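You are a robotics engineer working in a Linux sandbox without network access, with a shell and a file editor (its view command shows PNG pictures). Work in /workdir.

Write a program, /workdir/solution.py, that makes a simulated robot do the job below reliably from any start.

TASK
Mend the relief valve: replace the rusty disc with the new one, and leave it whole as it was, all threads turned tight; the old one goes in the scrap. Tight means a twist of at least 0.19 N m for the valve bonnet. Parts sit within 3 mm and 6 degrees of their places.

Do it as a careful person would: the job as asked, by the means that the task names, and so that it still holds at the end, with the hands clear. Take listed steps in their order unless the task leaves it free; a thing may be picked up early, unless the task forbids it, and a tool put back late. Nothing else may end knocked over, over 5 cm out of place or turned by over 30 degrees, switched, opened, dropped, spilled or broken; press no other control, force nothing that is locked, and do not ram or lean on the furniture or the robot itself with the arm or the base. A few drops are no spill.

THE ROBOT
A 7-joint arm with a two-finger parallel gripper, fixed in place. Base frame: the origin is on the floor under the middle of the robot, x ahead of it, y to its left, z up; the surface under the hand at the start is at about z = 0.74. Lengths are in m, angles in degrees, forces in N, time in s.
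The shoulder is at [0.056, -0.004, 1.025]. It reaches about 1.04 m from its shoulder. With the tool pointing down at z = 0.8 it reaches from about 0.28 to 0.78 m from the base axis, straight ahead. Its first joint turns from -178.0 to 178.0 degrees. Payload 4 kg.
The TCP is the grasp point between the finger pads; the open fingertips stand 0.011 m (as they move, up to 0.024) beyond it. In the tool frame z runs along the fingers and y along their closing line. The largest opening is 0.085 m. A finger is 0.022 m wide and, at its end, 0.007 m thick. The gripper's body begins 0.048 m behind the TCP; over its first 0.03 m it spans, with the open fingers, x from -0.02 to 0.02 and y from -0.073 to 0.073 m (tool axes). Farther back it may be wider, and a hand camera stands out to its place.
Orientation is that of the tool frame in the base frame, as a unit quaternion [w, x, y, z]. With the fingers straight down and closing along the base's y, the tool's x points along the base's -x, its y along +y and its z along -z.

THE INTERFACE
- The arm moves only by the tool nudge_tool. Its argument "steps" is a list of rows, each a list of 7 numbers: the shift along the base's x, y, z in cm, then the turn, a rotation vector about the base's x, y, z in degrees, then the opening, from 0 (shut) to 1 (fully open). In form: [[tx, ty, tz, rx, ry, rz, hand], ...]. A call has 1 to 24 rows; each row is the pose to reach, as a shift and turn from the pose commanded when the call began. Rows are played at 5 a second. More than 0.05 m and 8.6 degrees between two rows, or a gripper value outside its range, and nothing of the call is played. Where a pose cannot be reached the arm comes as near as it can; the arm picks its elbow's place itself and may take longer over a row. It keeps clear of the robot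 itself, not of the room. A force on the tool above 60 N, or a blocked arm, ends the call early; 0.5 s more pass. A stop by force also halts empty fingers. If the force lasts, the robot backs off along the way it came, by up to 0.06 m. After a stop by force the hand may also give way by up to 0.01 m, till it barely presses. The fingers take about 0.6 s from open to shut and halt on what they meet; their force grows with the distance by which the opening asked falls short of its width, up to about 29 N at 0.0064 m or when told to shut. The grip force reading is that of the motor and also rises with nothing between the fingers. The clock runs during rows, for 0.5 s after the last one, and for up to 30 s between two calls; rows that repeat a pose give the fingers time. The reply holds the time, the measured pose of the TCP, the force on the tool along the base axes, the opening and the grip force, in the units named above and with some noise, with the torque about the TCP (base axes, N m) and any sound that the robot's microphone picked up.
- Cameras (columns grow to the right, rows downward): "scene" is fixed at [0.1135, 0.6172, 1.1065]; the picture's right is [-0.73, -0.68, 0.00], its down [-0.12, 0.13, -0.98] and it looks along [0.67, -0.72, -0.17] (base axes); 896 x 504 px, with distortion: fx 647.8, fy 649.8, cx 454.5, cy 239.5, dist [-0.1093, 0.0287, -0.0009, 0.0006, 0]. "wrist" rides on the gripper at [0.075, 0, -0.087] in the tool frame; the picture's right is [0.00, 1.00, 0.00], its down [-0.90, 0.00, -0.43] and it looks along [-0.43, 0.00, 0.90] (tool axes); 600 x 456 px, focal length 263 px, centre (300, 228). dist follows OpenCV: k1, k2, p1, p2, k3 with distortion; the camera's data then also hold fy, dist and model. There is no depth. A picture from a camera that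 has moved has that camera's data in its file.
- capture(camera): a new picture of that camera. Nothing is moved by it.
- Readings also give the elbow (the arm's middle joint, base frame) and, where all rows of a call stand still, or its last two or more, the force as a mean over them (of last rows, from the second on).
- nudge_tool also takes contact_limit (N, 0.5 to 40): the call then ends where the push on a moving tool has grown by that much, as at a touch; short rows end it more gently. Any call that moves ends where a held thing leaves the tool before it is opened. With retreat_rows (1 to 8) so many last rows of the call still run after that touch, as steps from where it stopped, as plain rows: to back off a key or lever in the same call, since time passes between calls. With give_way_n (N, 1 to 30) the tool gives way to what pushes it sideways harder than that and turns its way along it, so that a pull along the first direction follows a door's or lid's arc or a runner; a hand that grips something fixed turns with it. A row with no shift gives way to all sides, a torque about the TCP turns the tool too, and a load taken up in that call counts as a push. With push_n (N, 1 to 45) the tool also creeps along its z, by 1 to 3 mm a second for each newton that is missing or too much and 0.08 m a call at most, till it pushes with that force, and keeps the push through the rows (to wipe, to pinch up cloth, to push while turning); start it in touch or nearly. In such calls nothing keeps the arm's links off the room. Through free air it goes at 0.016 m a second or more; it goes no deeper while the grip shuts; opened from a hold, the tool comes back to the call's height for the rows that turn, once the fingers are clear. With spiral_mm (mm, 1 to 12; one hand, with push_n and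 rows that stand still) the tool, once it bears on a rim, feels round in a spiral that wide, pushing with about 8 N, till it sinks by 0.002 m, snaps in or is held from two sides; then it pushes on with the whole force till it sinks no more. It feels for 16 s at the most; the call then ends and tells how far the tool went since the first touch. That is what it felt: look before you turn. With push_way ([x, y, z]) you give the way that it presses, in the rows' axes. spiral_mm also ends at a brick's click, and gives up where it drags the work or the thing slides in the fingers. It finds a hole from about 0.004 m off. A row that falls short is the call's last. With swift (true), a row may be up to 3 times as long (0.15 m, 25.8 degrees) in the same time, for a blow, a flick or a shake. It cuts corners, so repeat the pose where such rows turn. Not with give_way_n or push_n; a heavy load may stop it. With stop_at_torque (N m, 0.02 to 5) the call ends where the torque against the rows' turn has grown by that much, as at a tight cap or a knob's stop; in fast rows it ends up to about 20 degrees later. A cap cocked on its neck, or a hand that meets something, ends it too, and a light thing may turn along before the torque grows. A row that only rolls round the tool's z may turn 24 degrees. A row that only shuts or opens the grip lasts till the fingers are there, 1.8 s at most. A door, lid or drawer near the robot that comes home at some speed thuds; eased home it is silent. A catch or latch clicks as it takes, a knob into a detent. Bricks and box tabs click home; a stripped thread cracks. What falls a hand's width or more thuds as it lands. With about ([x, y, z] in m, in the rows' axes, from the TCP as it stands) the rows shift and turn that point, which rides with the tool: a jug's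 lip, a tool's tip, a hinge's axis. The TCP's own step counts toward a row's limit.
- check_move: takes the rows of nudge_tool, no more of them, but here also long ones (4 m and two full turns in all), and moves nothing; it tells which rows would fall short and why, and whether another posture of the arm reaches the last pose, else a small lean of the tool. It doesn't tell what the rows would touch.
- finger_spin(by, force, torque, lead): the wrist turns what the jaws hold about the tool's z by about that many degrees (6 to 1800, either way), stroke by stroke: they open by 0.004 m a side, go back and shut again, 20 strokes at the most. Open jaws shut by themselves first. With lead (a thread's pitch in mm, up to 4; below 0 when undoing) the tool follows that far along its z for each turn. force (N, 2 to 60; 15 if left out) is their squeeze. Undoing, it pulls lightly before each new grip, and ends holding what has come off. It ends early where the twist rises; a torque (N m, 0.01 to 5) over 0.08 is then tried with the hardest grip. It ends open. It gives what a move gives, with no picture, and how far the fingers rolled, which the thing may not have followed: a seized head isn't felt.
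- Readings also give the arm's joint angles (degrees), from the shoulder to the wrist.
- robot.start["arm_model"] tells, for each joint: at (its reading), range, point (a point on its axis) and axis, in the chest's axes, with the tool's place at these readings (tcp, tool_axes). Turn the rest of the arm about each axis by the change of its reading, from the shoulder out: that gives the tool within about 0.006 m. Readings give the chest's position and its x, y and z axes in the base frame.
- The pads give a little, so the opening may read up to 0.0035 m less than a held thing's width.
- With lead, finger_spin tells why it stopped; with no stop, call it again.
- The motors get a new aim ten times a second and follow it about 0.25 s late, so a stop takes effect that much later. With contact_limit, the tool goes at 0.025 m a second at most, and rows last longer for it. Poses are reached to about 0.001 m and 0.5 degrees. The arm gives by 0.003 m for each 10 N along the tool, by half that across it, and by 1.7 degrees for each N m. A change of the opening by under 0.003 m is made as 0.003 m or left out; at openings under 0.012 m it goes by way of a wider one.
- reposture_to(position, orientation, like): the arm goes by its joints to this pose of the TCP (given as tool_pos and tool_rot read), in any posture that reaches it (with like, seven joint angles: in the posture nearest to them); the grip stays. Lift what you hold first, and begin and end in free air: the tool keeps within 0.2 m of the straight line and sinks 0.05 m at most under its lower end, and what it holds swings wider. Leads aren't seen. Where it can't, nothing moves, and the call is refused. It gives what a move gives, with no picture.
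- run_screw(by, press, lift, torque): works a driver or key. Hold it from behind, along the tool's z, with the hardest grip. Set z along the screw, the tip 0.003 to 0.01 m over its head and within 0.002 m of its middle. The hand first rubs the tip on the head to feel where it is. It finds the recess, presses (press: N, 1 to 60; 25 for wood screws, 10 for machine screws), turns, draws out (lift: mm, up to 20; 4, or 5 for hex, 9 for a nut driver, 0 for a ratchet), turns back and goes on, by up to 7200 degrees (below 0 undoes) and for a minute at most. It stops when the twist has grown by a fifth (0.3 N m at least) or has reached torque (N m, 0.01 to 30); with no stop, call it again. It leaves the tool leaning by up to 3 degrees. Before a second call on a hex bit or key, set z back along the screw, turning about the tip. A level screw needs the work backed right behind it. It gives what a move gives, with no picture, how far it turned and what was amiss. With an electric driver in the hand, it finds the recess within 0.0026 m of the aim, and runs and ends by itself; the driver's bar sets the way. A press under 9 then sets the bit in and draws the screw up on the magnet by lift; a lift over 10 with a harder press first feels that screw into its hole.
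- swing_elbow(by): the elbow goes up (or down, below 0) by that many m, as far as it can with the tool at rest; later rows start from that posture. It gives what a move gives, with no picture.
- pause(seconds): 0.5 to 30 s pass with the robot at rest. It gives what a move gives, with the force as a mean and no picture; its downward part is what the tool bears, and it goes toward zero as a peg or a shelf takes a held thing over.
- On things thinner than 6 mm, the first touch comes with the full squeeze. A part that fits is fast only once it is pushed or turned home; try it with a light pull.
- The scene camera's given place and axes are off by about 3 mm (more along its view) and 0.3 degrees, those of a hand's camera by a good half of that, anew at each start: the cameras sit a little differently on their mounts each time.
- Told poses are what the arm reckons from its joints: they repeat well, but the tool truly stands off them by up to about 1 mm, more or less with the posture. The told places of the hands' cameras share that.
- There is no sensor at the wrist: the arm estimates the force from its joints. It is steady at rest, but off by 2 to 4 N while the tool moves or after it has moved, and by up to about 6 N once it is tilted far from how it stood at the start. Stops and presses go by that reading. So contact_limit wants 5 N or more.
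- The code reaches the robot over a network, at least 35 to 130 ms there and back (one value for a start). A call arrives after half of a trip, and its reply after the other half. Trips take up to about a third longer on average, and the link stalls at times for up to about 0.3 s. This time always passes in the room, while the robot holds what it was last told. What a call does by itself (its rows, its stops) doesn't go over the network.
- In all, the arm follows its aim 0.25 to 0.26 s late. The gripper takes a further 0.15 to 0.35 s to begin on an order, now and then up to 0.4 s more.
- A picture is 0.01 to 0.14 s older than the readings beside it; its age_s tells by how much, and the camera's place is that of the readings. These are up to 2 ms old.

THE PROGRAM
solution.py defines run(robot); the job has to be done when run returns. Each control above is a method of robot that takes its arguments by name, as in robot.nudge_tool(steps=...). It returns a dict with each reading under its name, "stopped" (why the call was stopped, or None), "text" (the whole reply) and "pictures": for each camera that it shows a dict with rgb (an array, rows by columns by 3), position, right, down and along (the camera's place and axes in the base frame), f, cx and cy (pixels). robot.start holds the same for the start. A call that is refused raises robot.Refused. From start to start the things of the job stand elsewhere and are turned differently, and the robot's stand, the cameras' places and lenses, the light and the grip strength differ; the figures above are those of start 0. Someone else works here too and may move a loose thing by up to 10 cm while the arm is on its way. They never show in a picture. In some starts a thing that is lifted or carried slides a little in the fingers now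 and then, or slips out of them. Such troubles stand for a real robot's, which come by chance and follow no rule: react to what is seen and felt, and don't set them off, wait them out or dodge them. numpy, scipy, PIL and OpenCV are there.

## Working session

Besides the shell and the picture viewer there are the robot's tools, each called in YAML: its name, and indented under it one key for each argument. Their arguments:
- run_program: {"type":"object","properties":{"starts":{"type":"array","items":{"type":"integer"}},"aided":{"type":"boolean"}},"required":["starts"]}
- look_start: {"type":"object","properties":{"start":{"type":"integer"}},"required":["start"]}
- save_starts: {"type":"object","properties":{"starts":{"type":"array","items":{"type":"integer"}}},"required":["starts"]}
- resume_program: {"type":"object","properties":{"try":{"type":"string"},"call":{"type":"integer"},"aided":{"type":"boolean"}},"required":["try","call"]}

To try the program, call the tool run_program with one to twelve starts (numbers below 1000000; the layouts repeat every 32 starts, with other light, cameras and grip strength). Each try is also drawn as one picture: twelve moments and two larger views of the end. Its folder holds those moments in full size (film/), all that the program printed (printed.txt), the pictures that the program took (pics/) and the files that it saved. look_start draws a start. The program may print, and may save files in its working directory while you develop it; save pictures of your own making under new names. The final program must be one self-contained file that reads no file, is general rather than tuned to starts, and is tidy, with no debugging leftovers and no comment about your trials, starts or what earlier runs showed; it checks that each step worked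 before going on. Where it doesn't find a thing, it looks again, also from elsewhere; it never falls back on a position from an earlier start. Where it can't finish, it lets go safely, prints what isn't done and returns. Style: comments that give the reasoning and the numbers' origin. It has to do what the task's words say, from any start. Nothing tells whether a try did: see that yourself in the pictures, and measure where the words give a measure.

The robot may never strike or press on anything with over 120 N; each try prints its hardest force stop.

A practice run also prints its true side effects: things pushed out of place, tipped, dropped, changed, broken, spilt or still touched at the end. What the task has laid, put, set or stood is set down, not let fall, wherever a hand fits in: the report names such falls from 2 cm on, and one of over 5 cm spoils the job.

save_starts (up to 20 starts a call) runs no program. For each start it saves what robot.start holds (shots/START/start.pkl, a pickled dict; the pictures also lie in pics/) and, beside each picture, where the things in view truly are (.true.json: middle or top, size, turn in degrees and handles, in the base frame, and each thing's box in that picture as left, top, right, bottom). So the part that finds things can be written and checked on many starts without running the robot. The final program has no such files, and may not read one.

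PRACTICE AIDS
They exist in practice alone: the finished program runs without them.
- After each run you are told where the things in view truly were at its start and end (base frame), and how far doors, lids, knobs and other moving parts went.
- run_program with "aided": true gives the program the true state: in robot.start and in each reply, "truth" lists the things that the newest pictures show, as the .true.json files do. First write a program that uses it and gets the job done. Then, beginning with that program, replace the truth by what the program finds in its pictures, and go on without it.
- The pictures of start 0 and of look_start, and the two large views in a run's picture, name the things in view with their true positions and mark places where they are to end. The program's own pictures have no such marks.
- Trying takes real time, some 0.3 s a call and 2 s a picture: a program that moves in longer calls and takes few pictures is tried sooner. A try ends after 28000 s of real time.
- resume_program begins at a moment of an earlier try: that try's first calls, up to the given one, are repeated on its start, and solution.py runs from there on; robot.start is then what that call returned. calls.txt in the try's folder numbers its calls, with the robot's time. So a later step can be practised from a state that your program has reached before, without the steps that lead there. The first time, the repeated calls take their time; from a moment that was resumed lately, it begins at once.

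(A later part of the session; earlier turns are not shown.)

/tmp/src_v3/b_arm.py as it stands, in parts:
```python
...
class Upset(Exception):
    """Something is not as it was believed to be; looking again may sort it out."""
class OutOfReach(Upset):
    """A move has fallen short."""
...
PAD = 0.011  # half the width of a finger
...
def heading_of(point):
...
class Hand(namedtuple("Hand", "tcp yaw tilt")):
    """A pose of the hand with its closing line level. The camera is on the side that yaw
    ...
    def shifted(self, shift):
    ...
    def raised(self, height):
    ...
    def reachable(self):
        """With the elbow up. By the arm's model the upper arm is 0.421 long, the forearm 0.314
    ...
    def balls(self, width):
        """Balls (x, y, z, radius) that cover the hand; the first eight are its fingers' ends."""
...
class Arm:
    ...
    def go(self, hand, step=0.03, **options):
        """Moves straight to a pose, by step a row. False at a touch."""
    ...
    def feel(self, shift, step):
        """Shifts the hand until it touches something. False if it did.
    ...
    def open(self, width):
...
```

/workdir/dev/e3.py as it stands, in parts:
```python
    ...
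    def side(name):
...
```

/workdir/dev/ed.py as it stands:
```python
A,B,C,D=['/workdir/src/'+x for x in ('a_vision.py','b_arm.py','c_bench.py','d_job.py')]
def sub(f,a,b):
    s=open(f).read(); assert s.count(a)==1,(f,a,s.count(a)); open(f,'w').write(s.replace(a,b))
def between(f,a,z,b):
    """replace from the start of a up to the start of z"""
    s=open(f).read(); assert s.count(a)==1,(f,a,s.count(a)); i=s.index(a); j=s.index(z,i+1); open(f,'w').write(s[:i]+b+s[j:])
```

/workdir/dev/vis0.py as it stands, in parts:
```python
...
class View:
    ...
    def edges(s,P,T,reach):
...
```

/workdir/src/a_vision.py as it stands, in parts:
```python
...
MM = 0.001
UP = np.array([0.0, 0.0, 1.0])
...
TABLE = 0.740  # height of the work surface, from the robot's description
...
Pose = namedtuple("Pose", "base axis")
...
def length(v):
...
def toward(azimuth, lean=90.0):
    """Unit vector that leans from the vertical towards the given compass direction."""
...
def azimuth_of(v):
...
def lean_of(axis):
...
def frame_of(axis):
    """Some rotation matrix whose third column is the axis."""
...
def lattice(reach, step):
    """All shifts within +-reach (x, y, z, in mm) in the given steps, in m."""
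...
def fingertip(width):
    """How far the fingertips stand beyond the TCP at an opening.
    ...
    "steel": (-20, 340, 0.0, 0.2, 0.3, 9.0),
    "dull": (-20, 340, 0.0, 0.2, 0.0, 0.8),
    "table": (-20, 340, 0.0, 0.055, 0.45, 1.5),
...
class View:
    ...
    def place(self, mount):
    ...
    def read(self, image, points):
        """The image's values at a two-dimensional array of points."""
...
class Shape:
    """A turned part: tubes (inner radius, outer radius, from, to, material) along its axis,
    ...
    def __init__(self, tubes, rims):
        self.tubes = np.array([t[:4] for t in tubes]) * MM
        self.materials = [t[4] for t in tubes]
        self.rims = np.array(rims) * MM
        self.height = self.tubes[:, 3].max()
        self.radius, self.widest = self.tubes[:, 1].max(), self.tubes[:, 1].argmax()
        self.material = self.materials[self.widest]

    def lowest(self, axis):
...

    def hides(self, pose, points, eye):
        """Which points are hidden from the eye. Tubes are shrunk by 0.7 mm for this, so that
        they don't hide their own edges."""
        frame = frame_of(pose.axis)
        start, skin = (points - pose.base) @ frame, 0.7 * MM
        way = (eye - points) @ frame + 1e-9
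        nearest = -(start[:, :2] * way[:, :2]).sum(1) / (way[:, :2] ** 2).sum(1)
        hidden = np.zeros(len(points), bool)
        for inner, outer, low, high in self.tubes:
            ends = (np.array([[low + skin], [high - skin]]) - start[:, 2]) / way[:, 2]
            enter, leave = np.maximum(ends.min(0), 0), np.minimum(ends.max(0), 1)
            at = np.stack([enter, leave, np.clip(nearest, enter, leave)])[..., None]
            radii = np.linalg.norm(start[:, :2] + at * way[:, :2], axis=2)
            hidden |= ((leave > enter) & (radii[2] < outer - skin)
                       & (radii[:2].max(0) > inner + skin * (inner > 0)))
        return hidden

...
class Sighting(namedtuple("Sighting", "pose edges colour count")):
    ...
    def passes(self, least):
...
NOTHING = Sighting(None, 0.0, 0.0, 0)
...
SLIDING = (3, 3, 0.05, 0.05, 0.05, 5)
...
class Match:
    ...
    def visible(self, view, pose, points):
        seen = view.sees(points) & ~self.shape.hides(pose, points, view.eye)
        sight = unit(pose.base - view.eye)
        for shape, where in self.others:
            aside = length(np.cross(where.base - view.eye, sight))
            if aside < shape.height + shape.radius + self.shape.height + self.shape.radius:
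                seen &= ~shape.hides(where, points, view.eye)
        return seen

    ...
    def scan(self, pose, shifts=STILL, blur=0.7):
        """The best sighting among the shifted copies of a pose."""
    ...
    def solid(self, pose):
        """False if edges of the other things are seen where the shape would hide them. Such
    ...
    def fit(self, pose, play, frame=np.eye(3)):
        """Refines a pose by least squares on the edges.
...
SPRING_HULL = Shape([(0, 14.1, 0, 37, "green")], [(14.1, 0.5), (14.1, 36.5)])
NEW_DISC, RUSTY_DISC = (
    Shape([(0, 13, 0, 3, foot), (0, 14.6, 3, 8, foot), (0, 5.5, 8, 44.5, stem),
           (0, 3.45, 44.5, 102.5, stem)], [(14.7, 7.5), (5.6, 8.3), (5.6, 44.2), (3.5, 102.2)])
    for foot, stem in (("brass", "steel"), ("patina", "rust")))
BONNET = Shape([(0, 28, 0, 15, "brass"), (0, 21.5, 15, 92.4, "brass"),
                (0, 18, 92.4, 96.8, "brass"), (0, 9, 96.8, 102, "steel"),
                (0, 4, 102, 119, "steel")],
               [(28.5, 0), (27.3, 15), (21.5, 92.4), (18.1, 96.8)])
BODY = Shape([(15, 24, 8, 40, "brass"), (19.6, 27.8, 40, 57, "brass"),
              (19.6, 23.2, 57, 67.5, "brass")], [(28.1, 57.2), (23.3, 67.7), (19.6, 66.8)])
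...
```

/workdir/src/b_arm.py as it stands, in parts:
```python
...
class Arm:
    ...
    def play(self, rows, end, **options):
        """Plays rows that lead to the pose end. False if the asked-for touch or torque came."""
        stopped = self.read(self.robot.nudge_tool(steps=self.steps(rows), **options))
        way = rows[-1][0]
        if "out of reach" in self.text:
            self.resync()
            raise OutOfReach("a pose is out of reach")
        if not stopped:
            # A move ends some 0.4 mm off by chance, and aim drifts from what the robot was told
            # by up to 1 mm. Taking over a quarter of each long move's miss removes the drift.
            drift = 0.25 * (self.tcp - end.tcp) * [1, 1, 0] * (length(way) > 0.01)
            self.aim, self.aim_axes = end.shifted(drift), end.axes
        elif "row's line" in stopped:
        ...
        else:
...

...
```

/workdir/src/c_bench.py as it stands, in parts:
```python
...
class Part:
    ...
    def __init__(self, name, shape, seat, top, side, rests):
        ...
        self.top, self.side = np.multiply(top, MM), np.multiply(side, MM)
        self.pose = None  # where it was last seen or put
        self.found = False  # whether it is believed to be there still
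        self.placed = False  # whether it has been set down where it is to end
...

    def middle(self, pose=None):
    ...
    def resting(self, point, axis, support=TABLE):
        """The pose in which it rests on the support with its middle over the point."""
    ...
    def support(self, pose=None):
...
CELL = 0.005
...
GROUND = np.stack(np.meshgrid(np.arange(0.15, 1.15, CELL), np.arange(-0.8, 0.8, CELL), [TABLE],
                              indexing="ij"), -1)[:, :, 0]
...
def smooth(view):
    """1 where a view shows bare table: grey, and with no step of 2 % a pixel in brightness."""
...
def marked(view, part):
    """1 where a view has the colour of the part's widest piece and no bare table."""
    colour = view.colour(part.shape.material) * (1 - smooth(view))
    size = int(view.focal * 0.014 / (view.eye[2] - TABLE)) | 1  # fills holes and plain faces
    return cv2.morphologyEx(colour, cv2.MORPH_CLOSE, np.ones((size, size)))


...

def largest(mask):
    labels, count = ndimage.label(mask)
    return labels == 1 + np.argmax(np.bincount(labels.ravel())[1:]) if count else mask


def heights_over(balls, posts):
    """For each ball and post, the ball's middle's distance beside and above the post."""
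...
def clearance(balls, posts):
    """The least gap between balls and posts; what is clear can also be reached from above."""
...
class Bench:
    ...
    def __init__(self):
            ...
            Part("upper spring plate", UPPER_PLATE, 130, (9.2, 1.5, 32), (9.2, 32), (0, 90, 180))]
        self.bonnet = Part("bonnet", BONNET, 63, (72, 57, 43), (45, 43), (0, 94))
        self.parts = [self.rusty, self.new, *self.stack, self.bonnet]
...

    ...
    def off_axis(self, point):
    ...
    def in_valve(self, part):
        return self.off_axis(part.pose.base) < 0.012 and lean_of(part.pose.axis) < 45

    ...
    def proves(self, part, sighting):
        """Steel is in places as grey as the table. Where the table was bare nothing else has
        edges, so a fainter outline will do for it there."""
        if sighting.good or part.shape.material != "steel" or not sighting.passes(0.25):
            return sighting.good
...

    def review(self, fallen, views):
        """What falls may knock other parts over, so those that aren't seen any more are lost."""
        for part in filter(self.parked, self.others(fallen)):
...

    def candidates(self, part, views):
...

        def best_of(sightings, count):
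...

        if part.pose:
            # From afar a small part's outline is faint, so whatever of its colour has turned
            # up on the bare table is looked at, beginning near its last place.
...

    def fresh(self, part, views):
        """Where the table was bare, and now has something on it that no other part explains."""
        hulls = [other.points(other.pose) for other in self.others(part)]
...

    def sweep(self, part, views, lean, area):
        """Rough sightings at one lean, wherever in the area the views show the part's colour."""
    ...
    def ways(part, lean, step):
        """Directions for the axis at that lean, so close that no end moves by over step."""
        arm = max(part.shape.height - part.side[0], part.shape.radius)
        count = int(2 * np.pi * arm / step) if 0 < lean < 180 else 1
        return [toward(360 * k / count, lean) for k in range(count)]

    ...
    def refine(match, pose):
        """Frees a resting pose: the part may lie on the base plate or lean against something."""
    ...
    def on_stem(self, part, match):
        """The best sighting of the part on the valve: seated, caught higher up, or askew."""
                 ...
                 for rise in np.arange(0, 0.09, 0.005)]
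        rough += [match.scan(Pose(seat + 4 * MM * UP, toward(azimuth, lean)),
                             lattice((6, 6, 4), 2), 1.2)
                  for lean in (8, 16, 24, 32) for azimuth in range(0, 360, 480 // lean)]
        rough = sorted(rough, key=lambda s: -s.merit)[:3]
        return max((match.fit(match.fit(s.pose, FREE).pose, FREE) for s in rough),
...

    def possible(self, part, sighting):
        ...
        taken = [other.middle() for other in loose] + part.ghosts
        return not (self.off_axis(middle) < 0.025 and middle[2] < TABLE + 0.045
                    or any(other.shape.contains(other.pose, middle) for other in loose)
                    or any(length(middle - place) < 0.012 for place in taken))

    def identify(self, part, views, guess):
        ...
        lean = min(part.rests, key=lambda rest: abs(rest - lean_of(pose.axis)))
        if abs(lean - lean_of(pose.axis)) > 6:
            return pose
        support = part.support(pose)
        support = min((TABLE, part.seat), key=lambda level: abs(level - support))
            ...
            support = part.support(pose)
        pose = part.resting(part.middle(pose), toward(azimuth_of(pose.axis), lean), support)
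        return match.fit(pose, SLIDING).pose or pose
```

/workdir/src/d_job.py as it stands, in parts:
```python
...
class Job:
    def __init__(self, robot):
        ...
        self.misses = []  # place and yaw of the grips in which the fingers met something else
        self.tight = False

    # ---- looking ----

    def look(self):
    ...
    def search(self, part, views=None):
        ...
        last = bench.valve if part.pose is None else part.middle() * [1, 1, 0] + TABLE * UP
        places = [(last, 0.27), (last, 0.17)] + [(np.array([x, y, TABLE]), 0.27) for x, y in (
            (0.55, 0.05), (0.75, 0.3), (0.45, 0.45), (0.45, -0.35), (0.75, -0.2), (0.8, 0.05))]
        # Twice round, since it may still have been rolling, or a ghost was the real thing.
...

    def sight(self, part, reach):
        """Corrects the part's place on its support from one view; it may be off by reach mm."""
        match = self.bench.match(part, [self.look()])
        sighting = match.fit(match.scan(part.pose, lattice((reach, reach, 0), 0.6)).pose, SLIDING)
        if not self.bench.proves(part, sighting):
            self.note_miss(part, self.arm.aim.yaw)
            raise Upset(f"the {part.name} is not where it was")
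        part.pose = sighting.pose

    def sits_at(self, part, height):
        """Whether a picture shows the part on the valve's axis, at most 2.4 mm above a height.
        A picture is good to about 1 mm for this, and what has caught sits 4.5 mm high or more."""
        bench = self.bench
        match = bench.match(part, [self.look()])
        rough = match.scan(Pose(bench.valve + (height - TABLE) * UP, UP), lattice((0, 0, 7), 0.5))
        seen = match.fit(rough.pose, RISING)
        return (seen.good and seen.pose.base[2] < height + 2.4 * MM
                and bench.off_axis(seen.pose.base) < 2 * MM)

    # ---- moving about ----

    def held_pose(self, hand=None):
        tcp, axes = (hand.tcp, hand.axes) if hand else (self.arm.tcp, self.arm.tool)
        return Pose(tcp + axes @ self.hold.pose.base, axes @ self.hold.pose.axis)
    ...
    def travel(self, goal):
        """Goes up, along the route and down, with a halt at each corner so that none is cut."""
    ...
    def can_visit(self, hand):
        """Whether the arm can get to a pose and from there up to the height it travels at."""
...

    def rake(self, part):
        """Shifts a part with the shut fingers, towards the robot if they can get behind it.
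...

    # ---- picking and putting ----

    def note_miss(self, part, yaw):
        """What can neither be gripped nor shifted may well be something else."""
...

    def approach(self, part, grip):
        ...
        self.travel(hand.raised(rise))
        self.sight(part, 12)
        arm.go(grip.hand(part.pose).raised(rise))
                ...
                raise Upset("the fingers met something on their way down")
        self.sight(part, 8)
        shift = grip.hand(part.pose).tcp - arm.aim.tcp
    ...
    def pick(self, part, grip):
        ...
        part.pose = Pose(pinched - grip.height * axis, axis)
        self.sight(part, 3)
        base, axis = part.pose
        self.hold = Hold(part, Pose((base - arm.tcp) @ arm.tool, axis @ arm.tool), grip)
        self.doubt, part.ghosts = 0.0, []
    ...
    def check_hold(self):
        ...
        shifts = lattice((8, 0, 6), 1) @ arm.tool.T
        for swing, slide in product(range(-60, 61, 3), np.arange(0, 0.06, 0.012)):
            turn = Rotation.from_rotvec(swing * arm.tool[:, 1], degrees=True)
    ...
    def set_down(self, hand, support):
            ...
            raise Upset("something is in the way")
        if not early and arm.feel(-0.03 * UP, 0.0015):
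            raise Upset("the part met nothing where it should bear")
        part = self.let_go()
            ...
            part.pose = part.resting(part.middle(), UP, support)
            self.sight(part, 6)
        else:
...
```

```bash
cd /workdir && cp -r src /tmp/src_v4 && cat > /tmp/e.py <<'E'
exec(open('/workdir/dev/ed.py').read())
# ---- vision
between(A,'BONNET = Shape(','BODY = Shape','''BONNET = Shape([(0, 28, 0, 12, "brass"), (0, 26.9, 12, 21, "brass"), (0, 24, 21, 31, "brass"),
                (0, 21.5, 31, 92.4, "brass"), (0, 18, 92.4, 96.8, "brass"),
                (0, 9, 96.8, 102, "steel"), (0, 4, 102, 119, "steel")],
               [(23.5, 0), (28.5, 0), (26.9, 12), (21.5, 92.4), (18.1, 96.8)])
''')
between(A,'NEW_DISC, RUSTY_DISC = (','BONNET = Shape','''NEW_DISC, RUSTY_DISC = (
    Shape([(0, 13, 0, 3, seal), (0, 14.6, 3, 8, foot), (0, 5.5, 8, 44.5, stem),
           (0, 3.45, 44.5, 102.5, stem)],
          [(13, 0), (14.7, 7.5), (5.6, 8.3), (5.6, 44.2), (3.5, 102.2)])
    for seal, foot, stem in (("white", "brass", "steel"), ("patina", "patina", "rust")))
''')
sub(A,'''    "dull": (-20''','''    "white": (-20, 340, 0.0, 0.2, 1.15, 9.0),
    "dull": (-20''')
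sub(A,'''        self.material = self.materials[self.widest]
''','''        self.main_materials = {t[4] for t in tubes if t[1] * MM > 0.85 * self.radius}
''')
sub(A,'''    def hides(self, pose, points, eye):
        """Which points are hidden from the eye. Tubes are shrunk by 0.7 mm for this, so that
        they don't hide their own edges."""
        frame = frame_of(pose.axis)
        start, skin = (points - pose.base) @ frame, 0.7 * MM
''','''    def hides(self, pose, points, eye, skin=0.7 * MM):
        """Which points are hidden from the eye. The tubes are shrunk by skin for this, so that
        they don't hide their own edges."""
        frame = frame_of(pose.axis)
        start = (points - pose.base) @ frame
''')
sub(A,'''                seen &= ~shape.hides(where, points, view.eye)
''','''                # A neighbour's edges mustn't pass for the part's, so it is taken as thicker.
                stacked = length((where.base - pose.base)[:2]) < 0.012
                seen &= ~shape.hides(where, points, view.eye, 0.7 * MM if stacked else -2.5 * MM)
''')
# ---- arm
sub(B,'''            drift = 0.25 * (self.tcp - end.tcp) * [1, 1, 0] * (length(way) > 0.01)
''','''            # A miss of several mm in free air is no chance, and is taken over in full.
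            miss = (self.tcp - end.tcp) * (length(way) > 0.01)
            drift = miss if length(miss) > 4 * MM and not options else 0.25 * miss * [1, 1, 0]
''')
# ---- bench
sub(C,'(45, 43), (0, 94))','(45, 43), (0, 94.5))')
sub(C,'''    """1 where a view has the colour of the part's widest piece and no bare table."""
    colour = view.colour(part.shape.material) * (1 - smooth(view))
''','''    """1 where a view has a colour of the part's widest pieces and no bare table."""
    colour = np.max([view.colour(m) for m in part.shape.main_materials], 0) * (1 - smooth(view))
''')
sub(C,'''def largest(mask):
''','''def at_points(table_map, points):
    """The values that a map over GROUND has below the points."""
    cells = (np.atleast_2d(points) - GROUND[0, 0])[:, :2] / CELL
    return ndimage.map_coordinates(table_map.astype(float), cells.T, order=0)


def largest(mask):
''')
sub(C,'lean_of(part.pose.axis) < 45','lean_of(part.pose.axis) < 60')
between(C,'''        if sighting.good or part.shape.material''','''
    def review''','''        return sighting.good or (part.shape.main_materials == {"steel"} and sighting.passes(0.25)
                                 and abs(part.support(sighting.pose) - TABLE) < 2 * MM
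                                 and at_points(self.room, sighting.pose.base)[0] > 2 * CELL)
''')
between(C,'''        if part.pose:
            # From afar''','''
    def fresh''','''        def resting_at(leans, area, least):
            rough = [s for lean in leans for s in self.sweep(part, views, lean, area)]
            found = [self.refine(match, s.pose) for s in best_of(rough, 6)]
            return best_of([s for s in found if s.passes(least) and match.solid(s.pose)], 2)

        if part.pose is None:
            yield from resting_at(part.rests[:1], self.table, 0.33)
            return
        yield from (s for s in best_of([self.on_stem(part, match)], 1)
                    if s.good and match.solid(s.pose))
        # From afar a small part's outline is faint, so whatever of its colour has turned up on
        # the bare table is looked at, beginning near its last place.
        labels, count = ndimage.label(self.fresh(part, views))
        blobs = sorted((labels == k + 1 for k in range(count)),
                       key=lambda blob: length(GROUND[blob].mean(0) - part.middle()))
        for blob in blobs[:4]:
            area = ndimage.binary_dilation(blob, iterations=3)
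            yield from best_of([s for lean in part.rests
                                for s in self.sweep(part, views, lean, area)], 1)
        # Then the slow searches: standing, lying, and propped against something nearby.
        yield from resting_at(part.rests[:1], self.table, 0.33)
        yield from resting_at(part.rests[1:], self.table, 0.25)
        near = np.linalg.norm((GROUND - part.middle())[..., :2], axis=2) < 0.12
        yield from resting_at(np.arange(20, 165, np.degrees(0.012 / part.sweep_radius)),
                              self.table & near, 0.33)
''')
sub(C,'''        arm = max(part.shape.height - part.side[0], part.shape.radius)
        count = int(2 * np.pi * arm / step) if 0 < lean < 180 else 1
''','''        count = int(2 * np.pi * part.sweep_radius * np.sin(np.radians(lean)) / step) + 1
''')
sub(C,'''        self.pose = None  # where it was last seen or put
''','''        self.sweep_radius = max(shape.height - self.side[0], shape.radius)  # about its middle
        self.pose = None  # where it was last seen or put
''')
between(C,'''        rough += [match.scan(Pose(seat + 4 * MM * UP''','''        rough = sorted(rough, key=lambda s: -s.merit)[:3]''','''        # A disc that tips over in the valve comes to rest on the neck at about 50 degrees.
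        for lean in range(8, 52, 7):
            rise = 0.7 * part.shape.radius * np.sin(np.radians(lean))
            rough += [match.scan(Pose(seat + rise * UP, axis), lattice((6, 6, 6), 2), 1.2)
                      for axis in self.ways(part, lean, 0.005)]
''')
sub(C,'''        return not (self.off_axis(middle) < 0.025 and middle[2] < TABLE + 0.045
''','''        return not (self.off_axis(middle) < 0.025 and middle[2] < TABLE + 0.045
                    or not at_points(self.table, middle)[0]
''')
sub(C,'''        pose = part.resting(part.middle(pose), toward(azimuth_of(pose.axis), lean), support)
        return match.fit(pose, SLIDING).pose or pose''','''        resting = match.fit(part.resting(part.middle(pose), toward(azimuth_of(pose.axis), lean),
                                         support), SLIDING)
        return resting.pose if self.proves(part, resting) else pose if best.good else None''')
sub(C,'''        if abs(lean - lean_of(pose.axis)) > 6:
            return pose
''','''        if abs(lean - lean_of(pose.axis)) > 6:
            return pose if best.good else None
''')
# ---- job
sub(D,'''        places = [(last, 0.27), (last, 0.17)] + [(np.array([x, y, TABLE]), 0.27) for x, y in (
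''','''        places = [(last, 0.27), (last, 0.17), (bench.valve, 0.22)]
        places += [(np.array([x, y, TABLE]), 0.27) for x, y in (
''')
between(D,'''    def sight(self, part, reach):''','''    def sits_at''','''    def sight(self, part, reach):
        """The best sighting of the part on its support, up to reach mm from where it should be.

        A flat part passes for itself when it lies upside down, but then its other side agrees
        at least one and a half times as well, and nothing is sighted.
        """
        match, pose = self.bench.match(part, [self.look()]), part.pose
        poses = [pose]
        if 180 in part.rests and abs(pose.axis[2]) > 0.99:
            poses.append(part.resting(part.middle(), -pose.axis, part.support()))
        seen = [match.fit(match.scan(p, lattice((reach, reach, 0), 0.6)).pose, SLIDING)
                for p in poses]
        return seen[0] if seen[0].merit >= seen[-1].merit else NOTHING

    def locate(self, part, reach):
        """Corrects the part's place from one view, or has it searched for."""
        sighting = self.sight(part, reach)
        if not self.bench.proves(part, sighting):
            self.note_miss(part, self.arm.aim.yaw)
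            raise Upset(f"the {part.name} is not where it was")
        part.pose = sighting.pose

''')
sub(D,'self.sight(part, 12)','self.locate(part, 12)')
sub(D,'self.sight(part, 8)','self.locate(part, 8)')
sub(D,'self.sight(part, 6)','self.locate(part, 6)')
sub(D,'''        self.sight(part, 3)
        base, axis = part.pose
''','''        sighting = self.sight(part, 3)
        base, axis = sighting.pose if sighting.good else part.pose
''')
sub(D,'np.arange(0, 0.06, 0.012)):','np.arange(0, 0.6 * part.shape.height, 0.012)):')
sub(D,'''        for swing, slide in product(range(-60, 61, 3), np.arange(0, 0.6 * part.shape.height, 0.012)):
''','''        slides = np.arange(0, 0.6 * part.shape.height, 0.012)
        for swing, slide in product(range(-60, 61, 3), slides):
''')
sub(D,'''        if not early and arm.feel(-0.03 * UP, 0.0015):
''','''        if not early and arm.feel(-0.03 * UP, 0.0015) and arm.feel(-0.07 * UP, 0.003):
''')
between(D,'''    def rake(self, part):''','''    # ---- picking and putting''','''    def pushes(self, part):
        """(point, direction) for pushing a part, best first: on to free table, towards the
        robot, and not as tried before. A long part is pushed across one end, which turns it."""
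        bench, (base, axis) = self.bench, part.pose
        long = part.shape.height > 0.05
        points = [base + z * axis for z in (0.006, part.shape.height - 0.012)]
        posts, options = bench.posts(part), []
        for point, turn in product(points if long else [part.middle()], range(0, 360, 30)):
            way = toward(heading_of(point) + 180 + turn)
            path = (point + np.outer([0.02, 0.035, 0.05], way)) * [1, 1, 0] + TABLE * UP
            free = np.minimum(at_points(bench.room, path), heights_over(path, posts)[0].min(1))
            tried = sum(length(p - point) < 0.02 and w @ way > 0.6 for p, w in self.pushed)
            score = (np.clip(free, 0, 0.03).mean() + 0.01 * np.cos(np.radians(turn))
                     - 0.015 * long * abs(way @ axis) - 0.03 * tried)
            options.append((score, point, way))
        return [option[1:] for option in sorted(options, key=lambda option: -option[0])]

    def rake(self, part):
        """Shifts a part by 50 mm with the shut fingers."""
        arm, others, own = self.arm, self.bench.posts(part), np.array(part.posts())
        part.found = False
        for (point, way), behind, tilt in product(self.pushes(part), np.arange(0.02, 0.055, 0.01),
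                                                  range(0, 60, 5)):
            hand = Hand(np.zeros(3), heading_of(point), tilt)
            corner = hand.axes @ [-PAD * (tilt > 0), 0, fingertip(0)]
            start = point - behind * way
            start[2] = max(part.support() + 2 * MM, point[2] - 0.025)
            hand = hand.shifted(start - corner)
            stroke = (behind + 0.05) * way
            poses = [hand.shifted(share * stroke) for share in (0, 0.5, 1)]
            if (all(pose.reachable() for pose in poses) and clearance(hand.balls(0), own) > 2 * MM
                    and all(clearance(pose.balls(0), others) > 2 * MM for pose in poses)
                    and self.can_visit(hand)):
                self.pushed.append((point, way))
                self.misses = [m for m in self.misses if length(m[0] - part.middle()) > 0.01]
                arm.open(0)
                self.travel(hand.raised(0.07))
                if not arm.feel(-0.07 * UP, 0.005):
                    arm.go(arm.aim.raised(MM))
                arm.feel(stroke, 0.005)
                return arm.go(arm.aim.shifted(-0.005 * way))
        part.ghosts.append(part.middle())
        raise OutOfReach(f"the {part.name} is out of reach")

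''')
sub(D,'''        self.tight = False

''','''        self.pushed = []  # place and direction of the pushes given to parts
        self.tight = False

''')
E
python3 /tmp/e.py; grep -n "misses\|ghosts" src/*.py
```

```text
src/c_bench.py:24:        self.ghosts = []  # places where it seemed to be, but could not be gripped
src/c_bench.py:373:        taken = [other.middle() for other in loose] + part.ghosts
src/d_job.py:55:        self.misses = []  # place and yaw of the grips in which the fingers met something else
src/d_job.py:123:                    part.ghosts.append(part.middle(sighting.pose))
src/d_job.py:125:            part.ghosts = []
src/d_job.py:289:    def misses_at(self, point):
src/d_job.py:290:        return [yaw for place, yaw in self.misses if length(place - point) < 0.01]
src/d_job.py:295:        missed = self.misses_at(part.middle(pose))
src/d_job.py:318:            misses = len(self.misses_at(part.middle()))
src/d_job.py:319:            ranked = [entry for entry in ranked if entry[1] > -4 * MM and misses % 3 < 2]
src/d_job.py:364:                self.misses = [m for m in self.misses if length(m[0] - part.middle()) > 0.01]
src/d_job.py:371:        part.ghosts.append(part.middle())
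src/d_job.py:378:        self.misses.append((part.middle(), yaw))
src/d_job.py:379:        if len(self.misses_at(part.middle())) % 3 == 0:
src/d_job.py:380:            part.ghosts.append(part.middle())
src/d_job.py:427:        self.doubt, part.ghosts = 0.0, []
```

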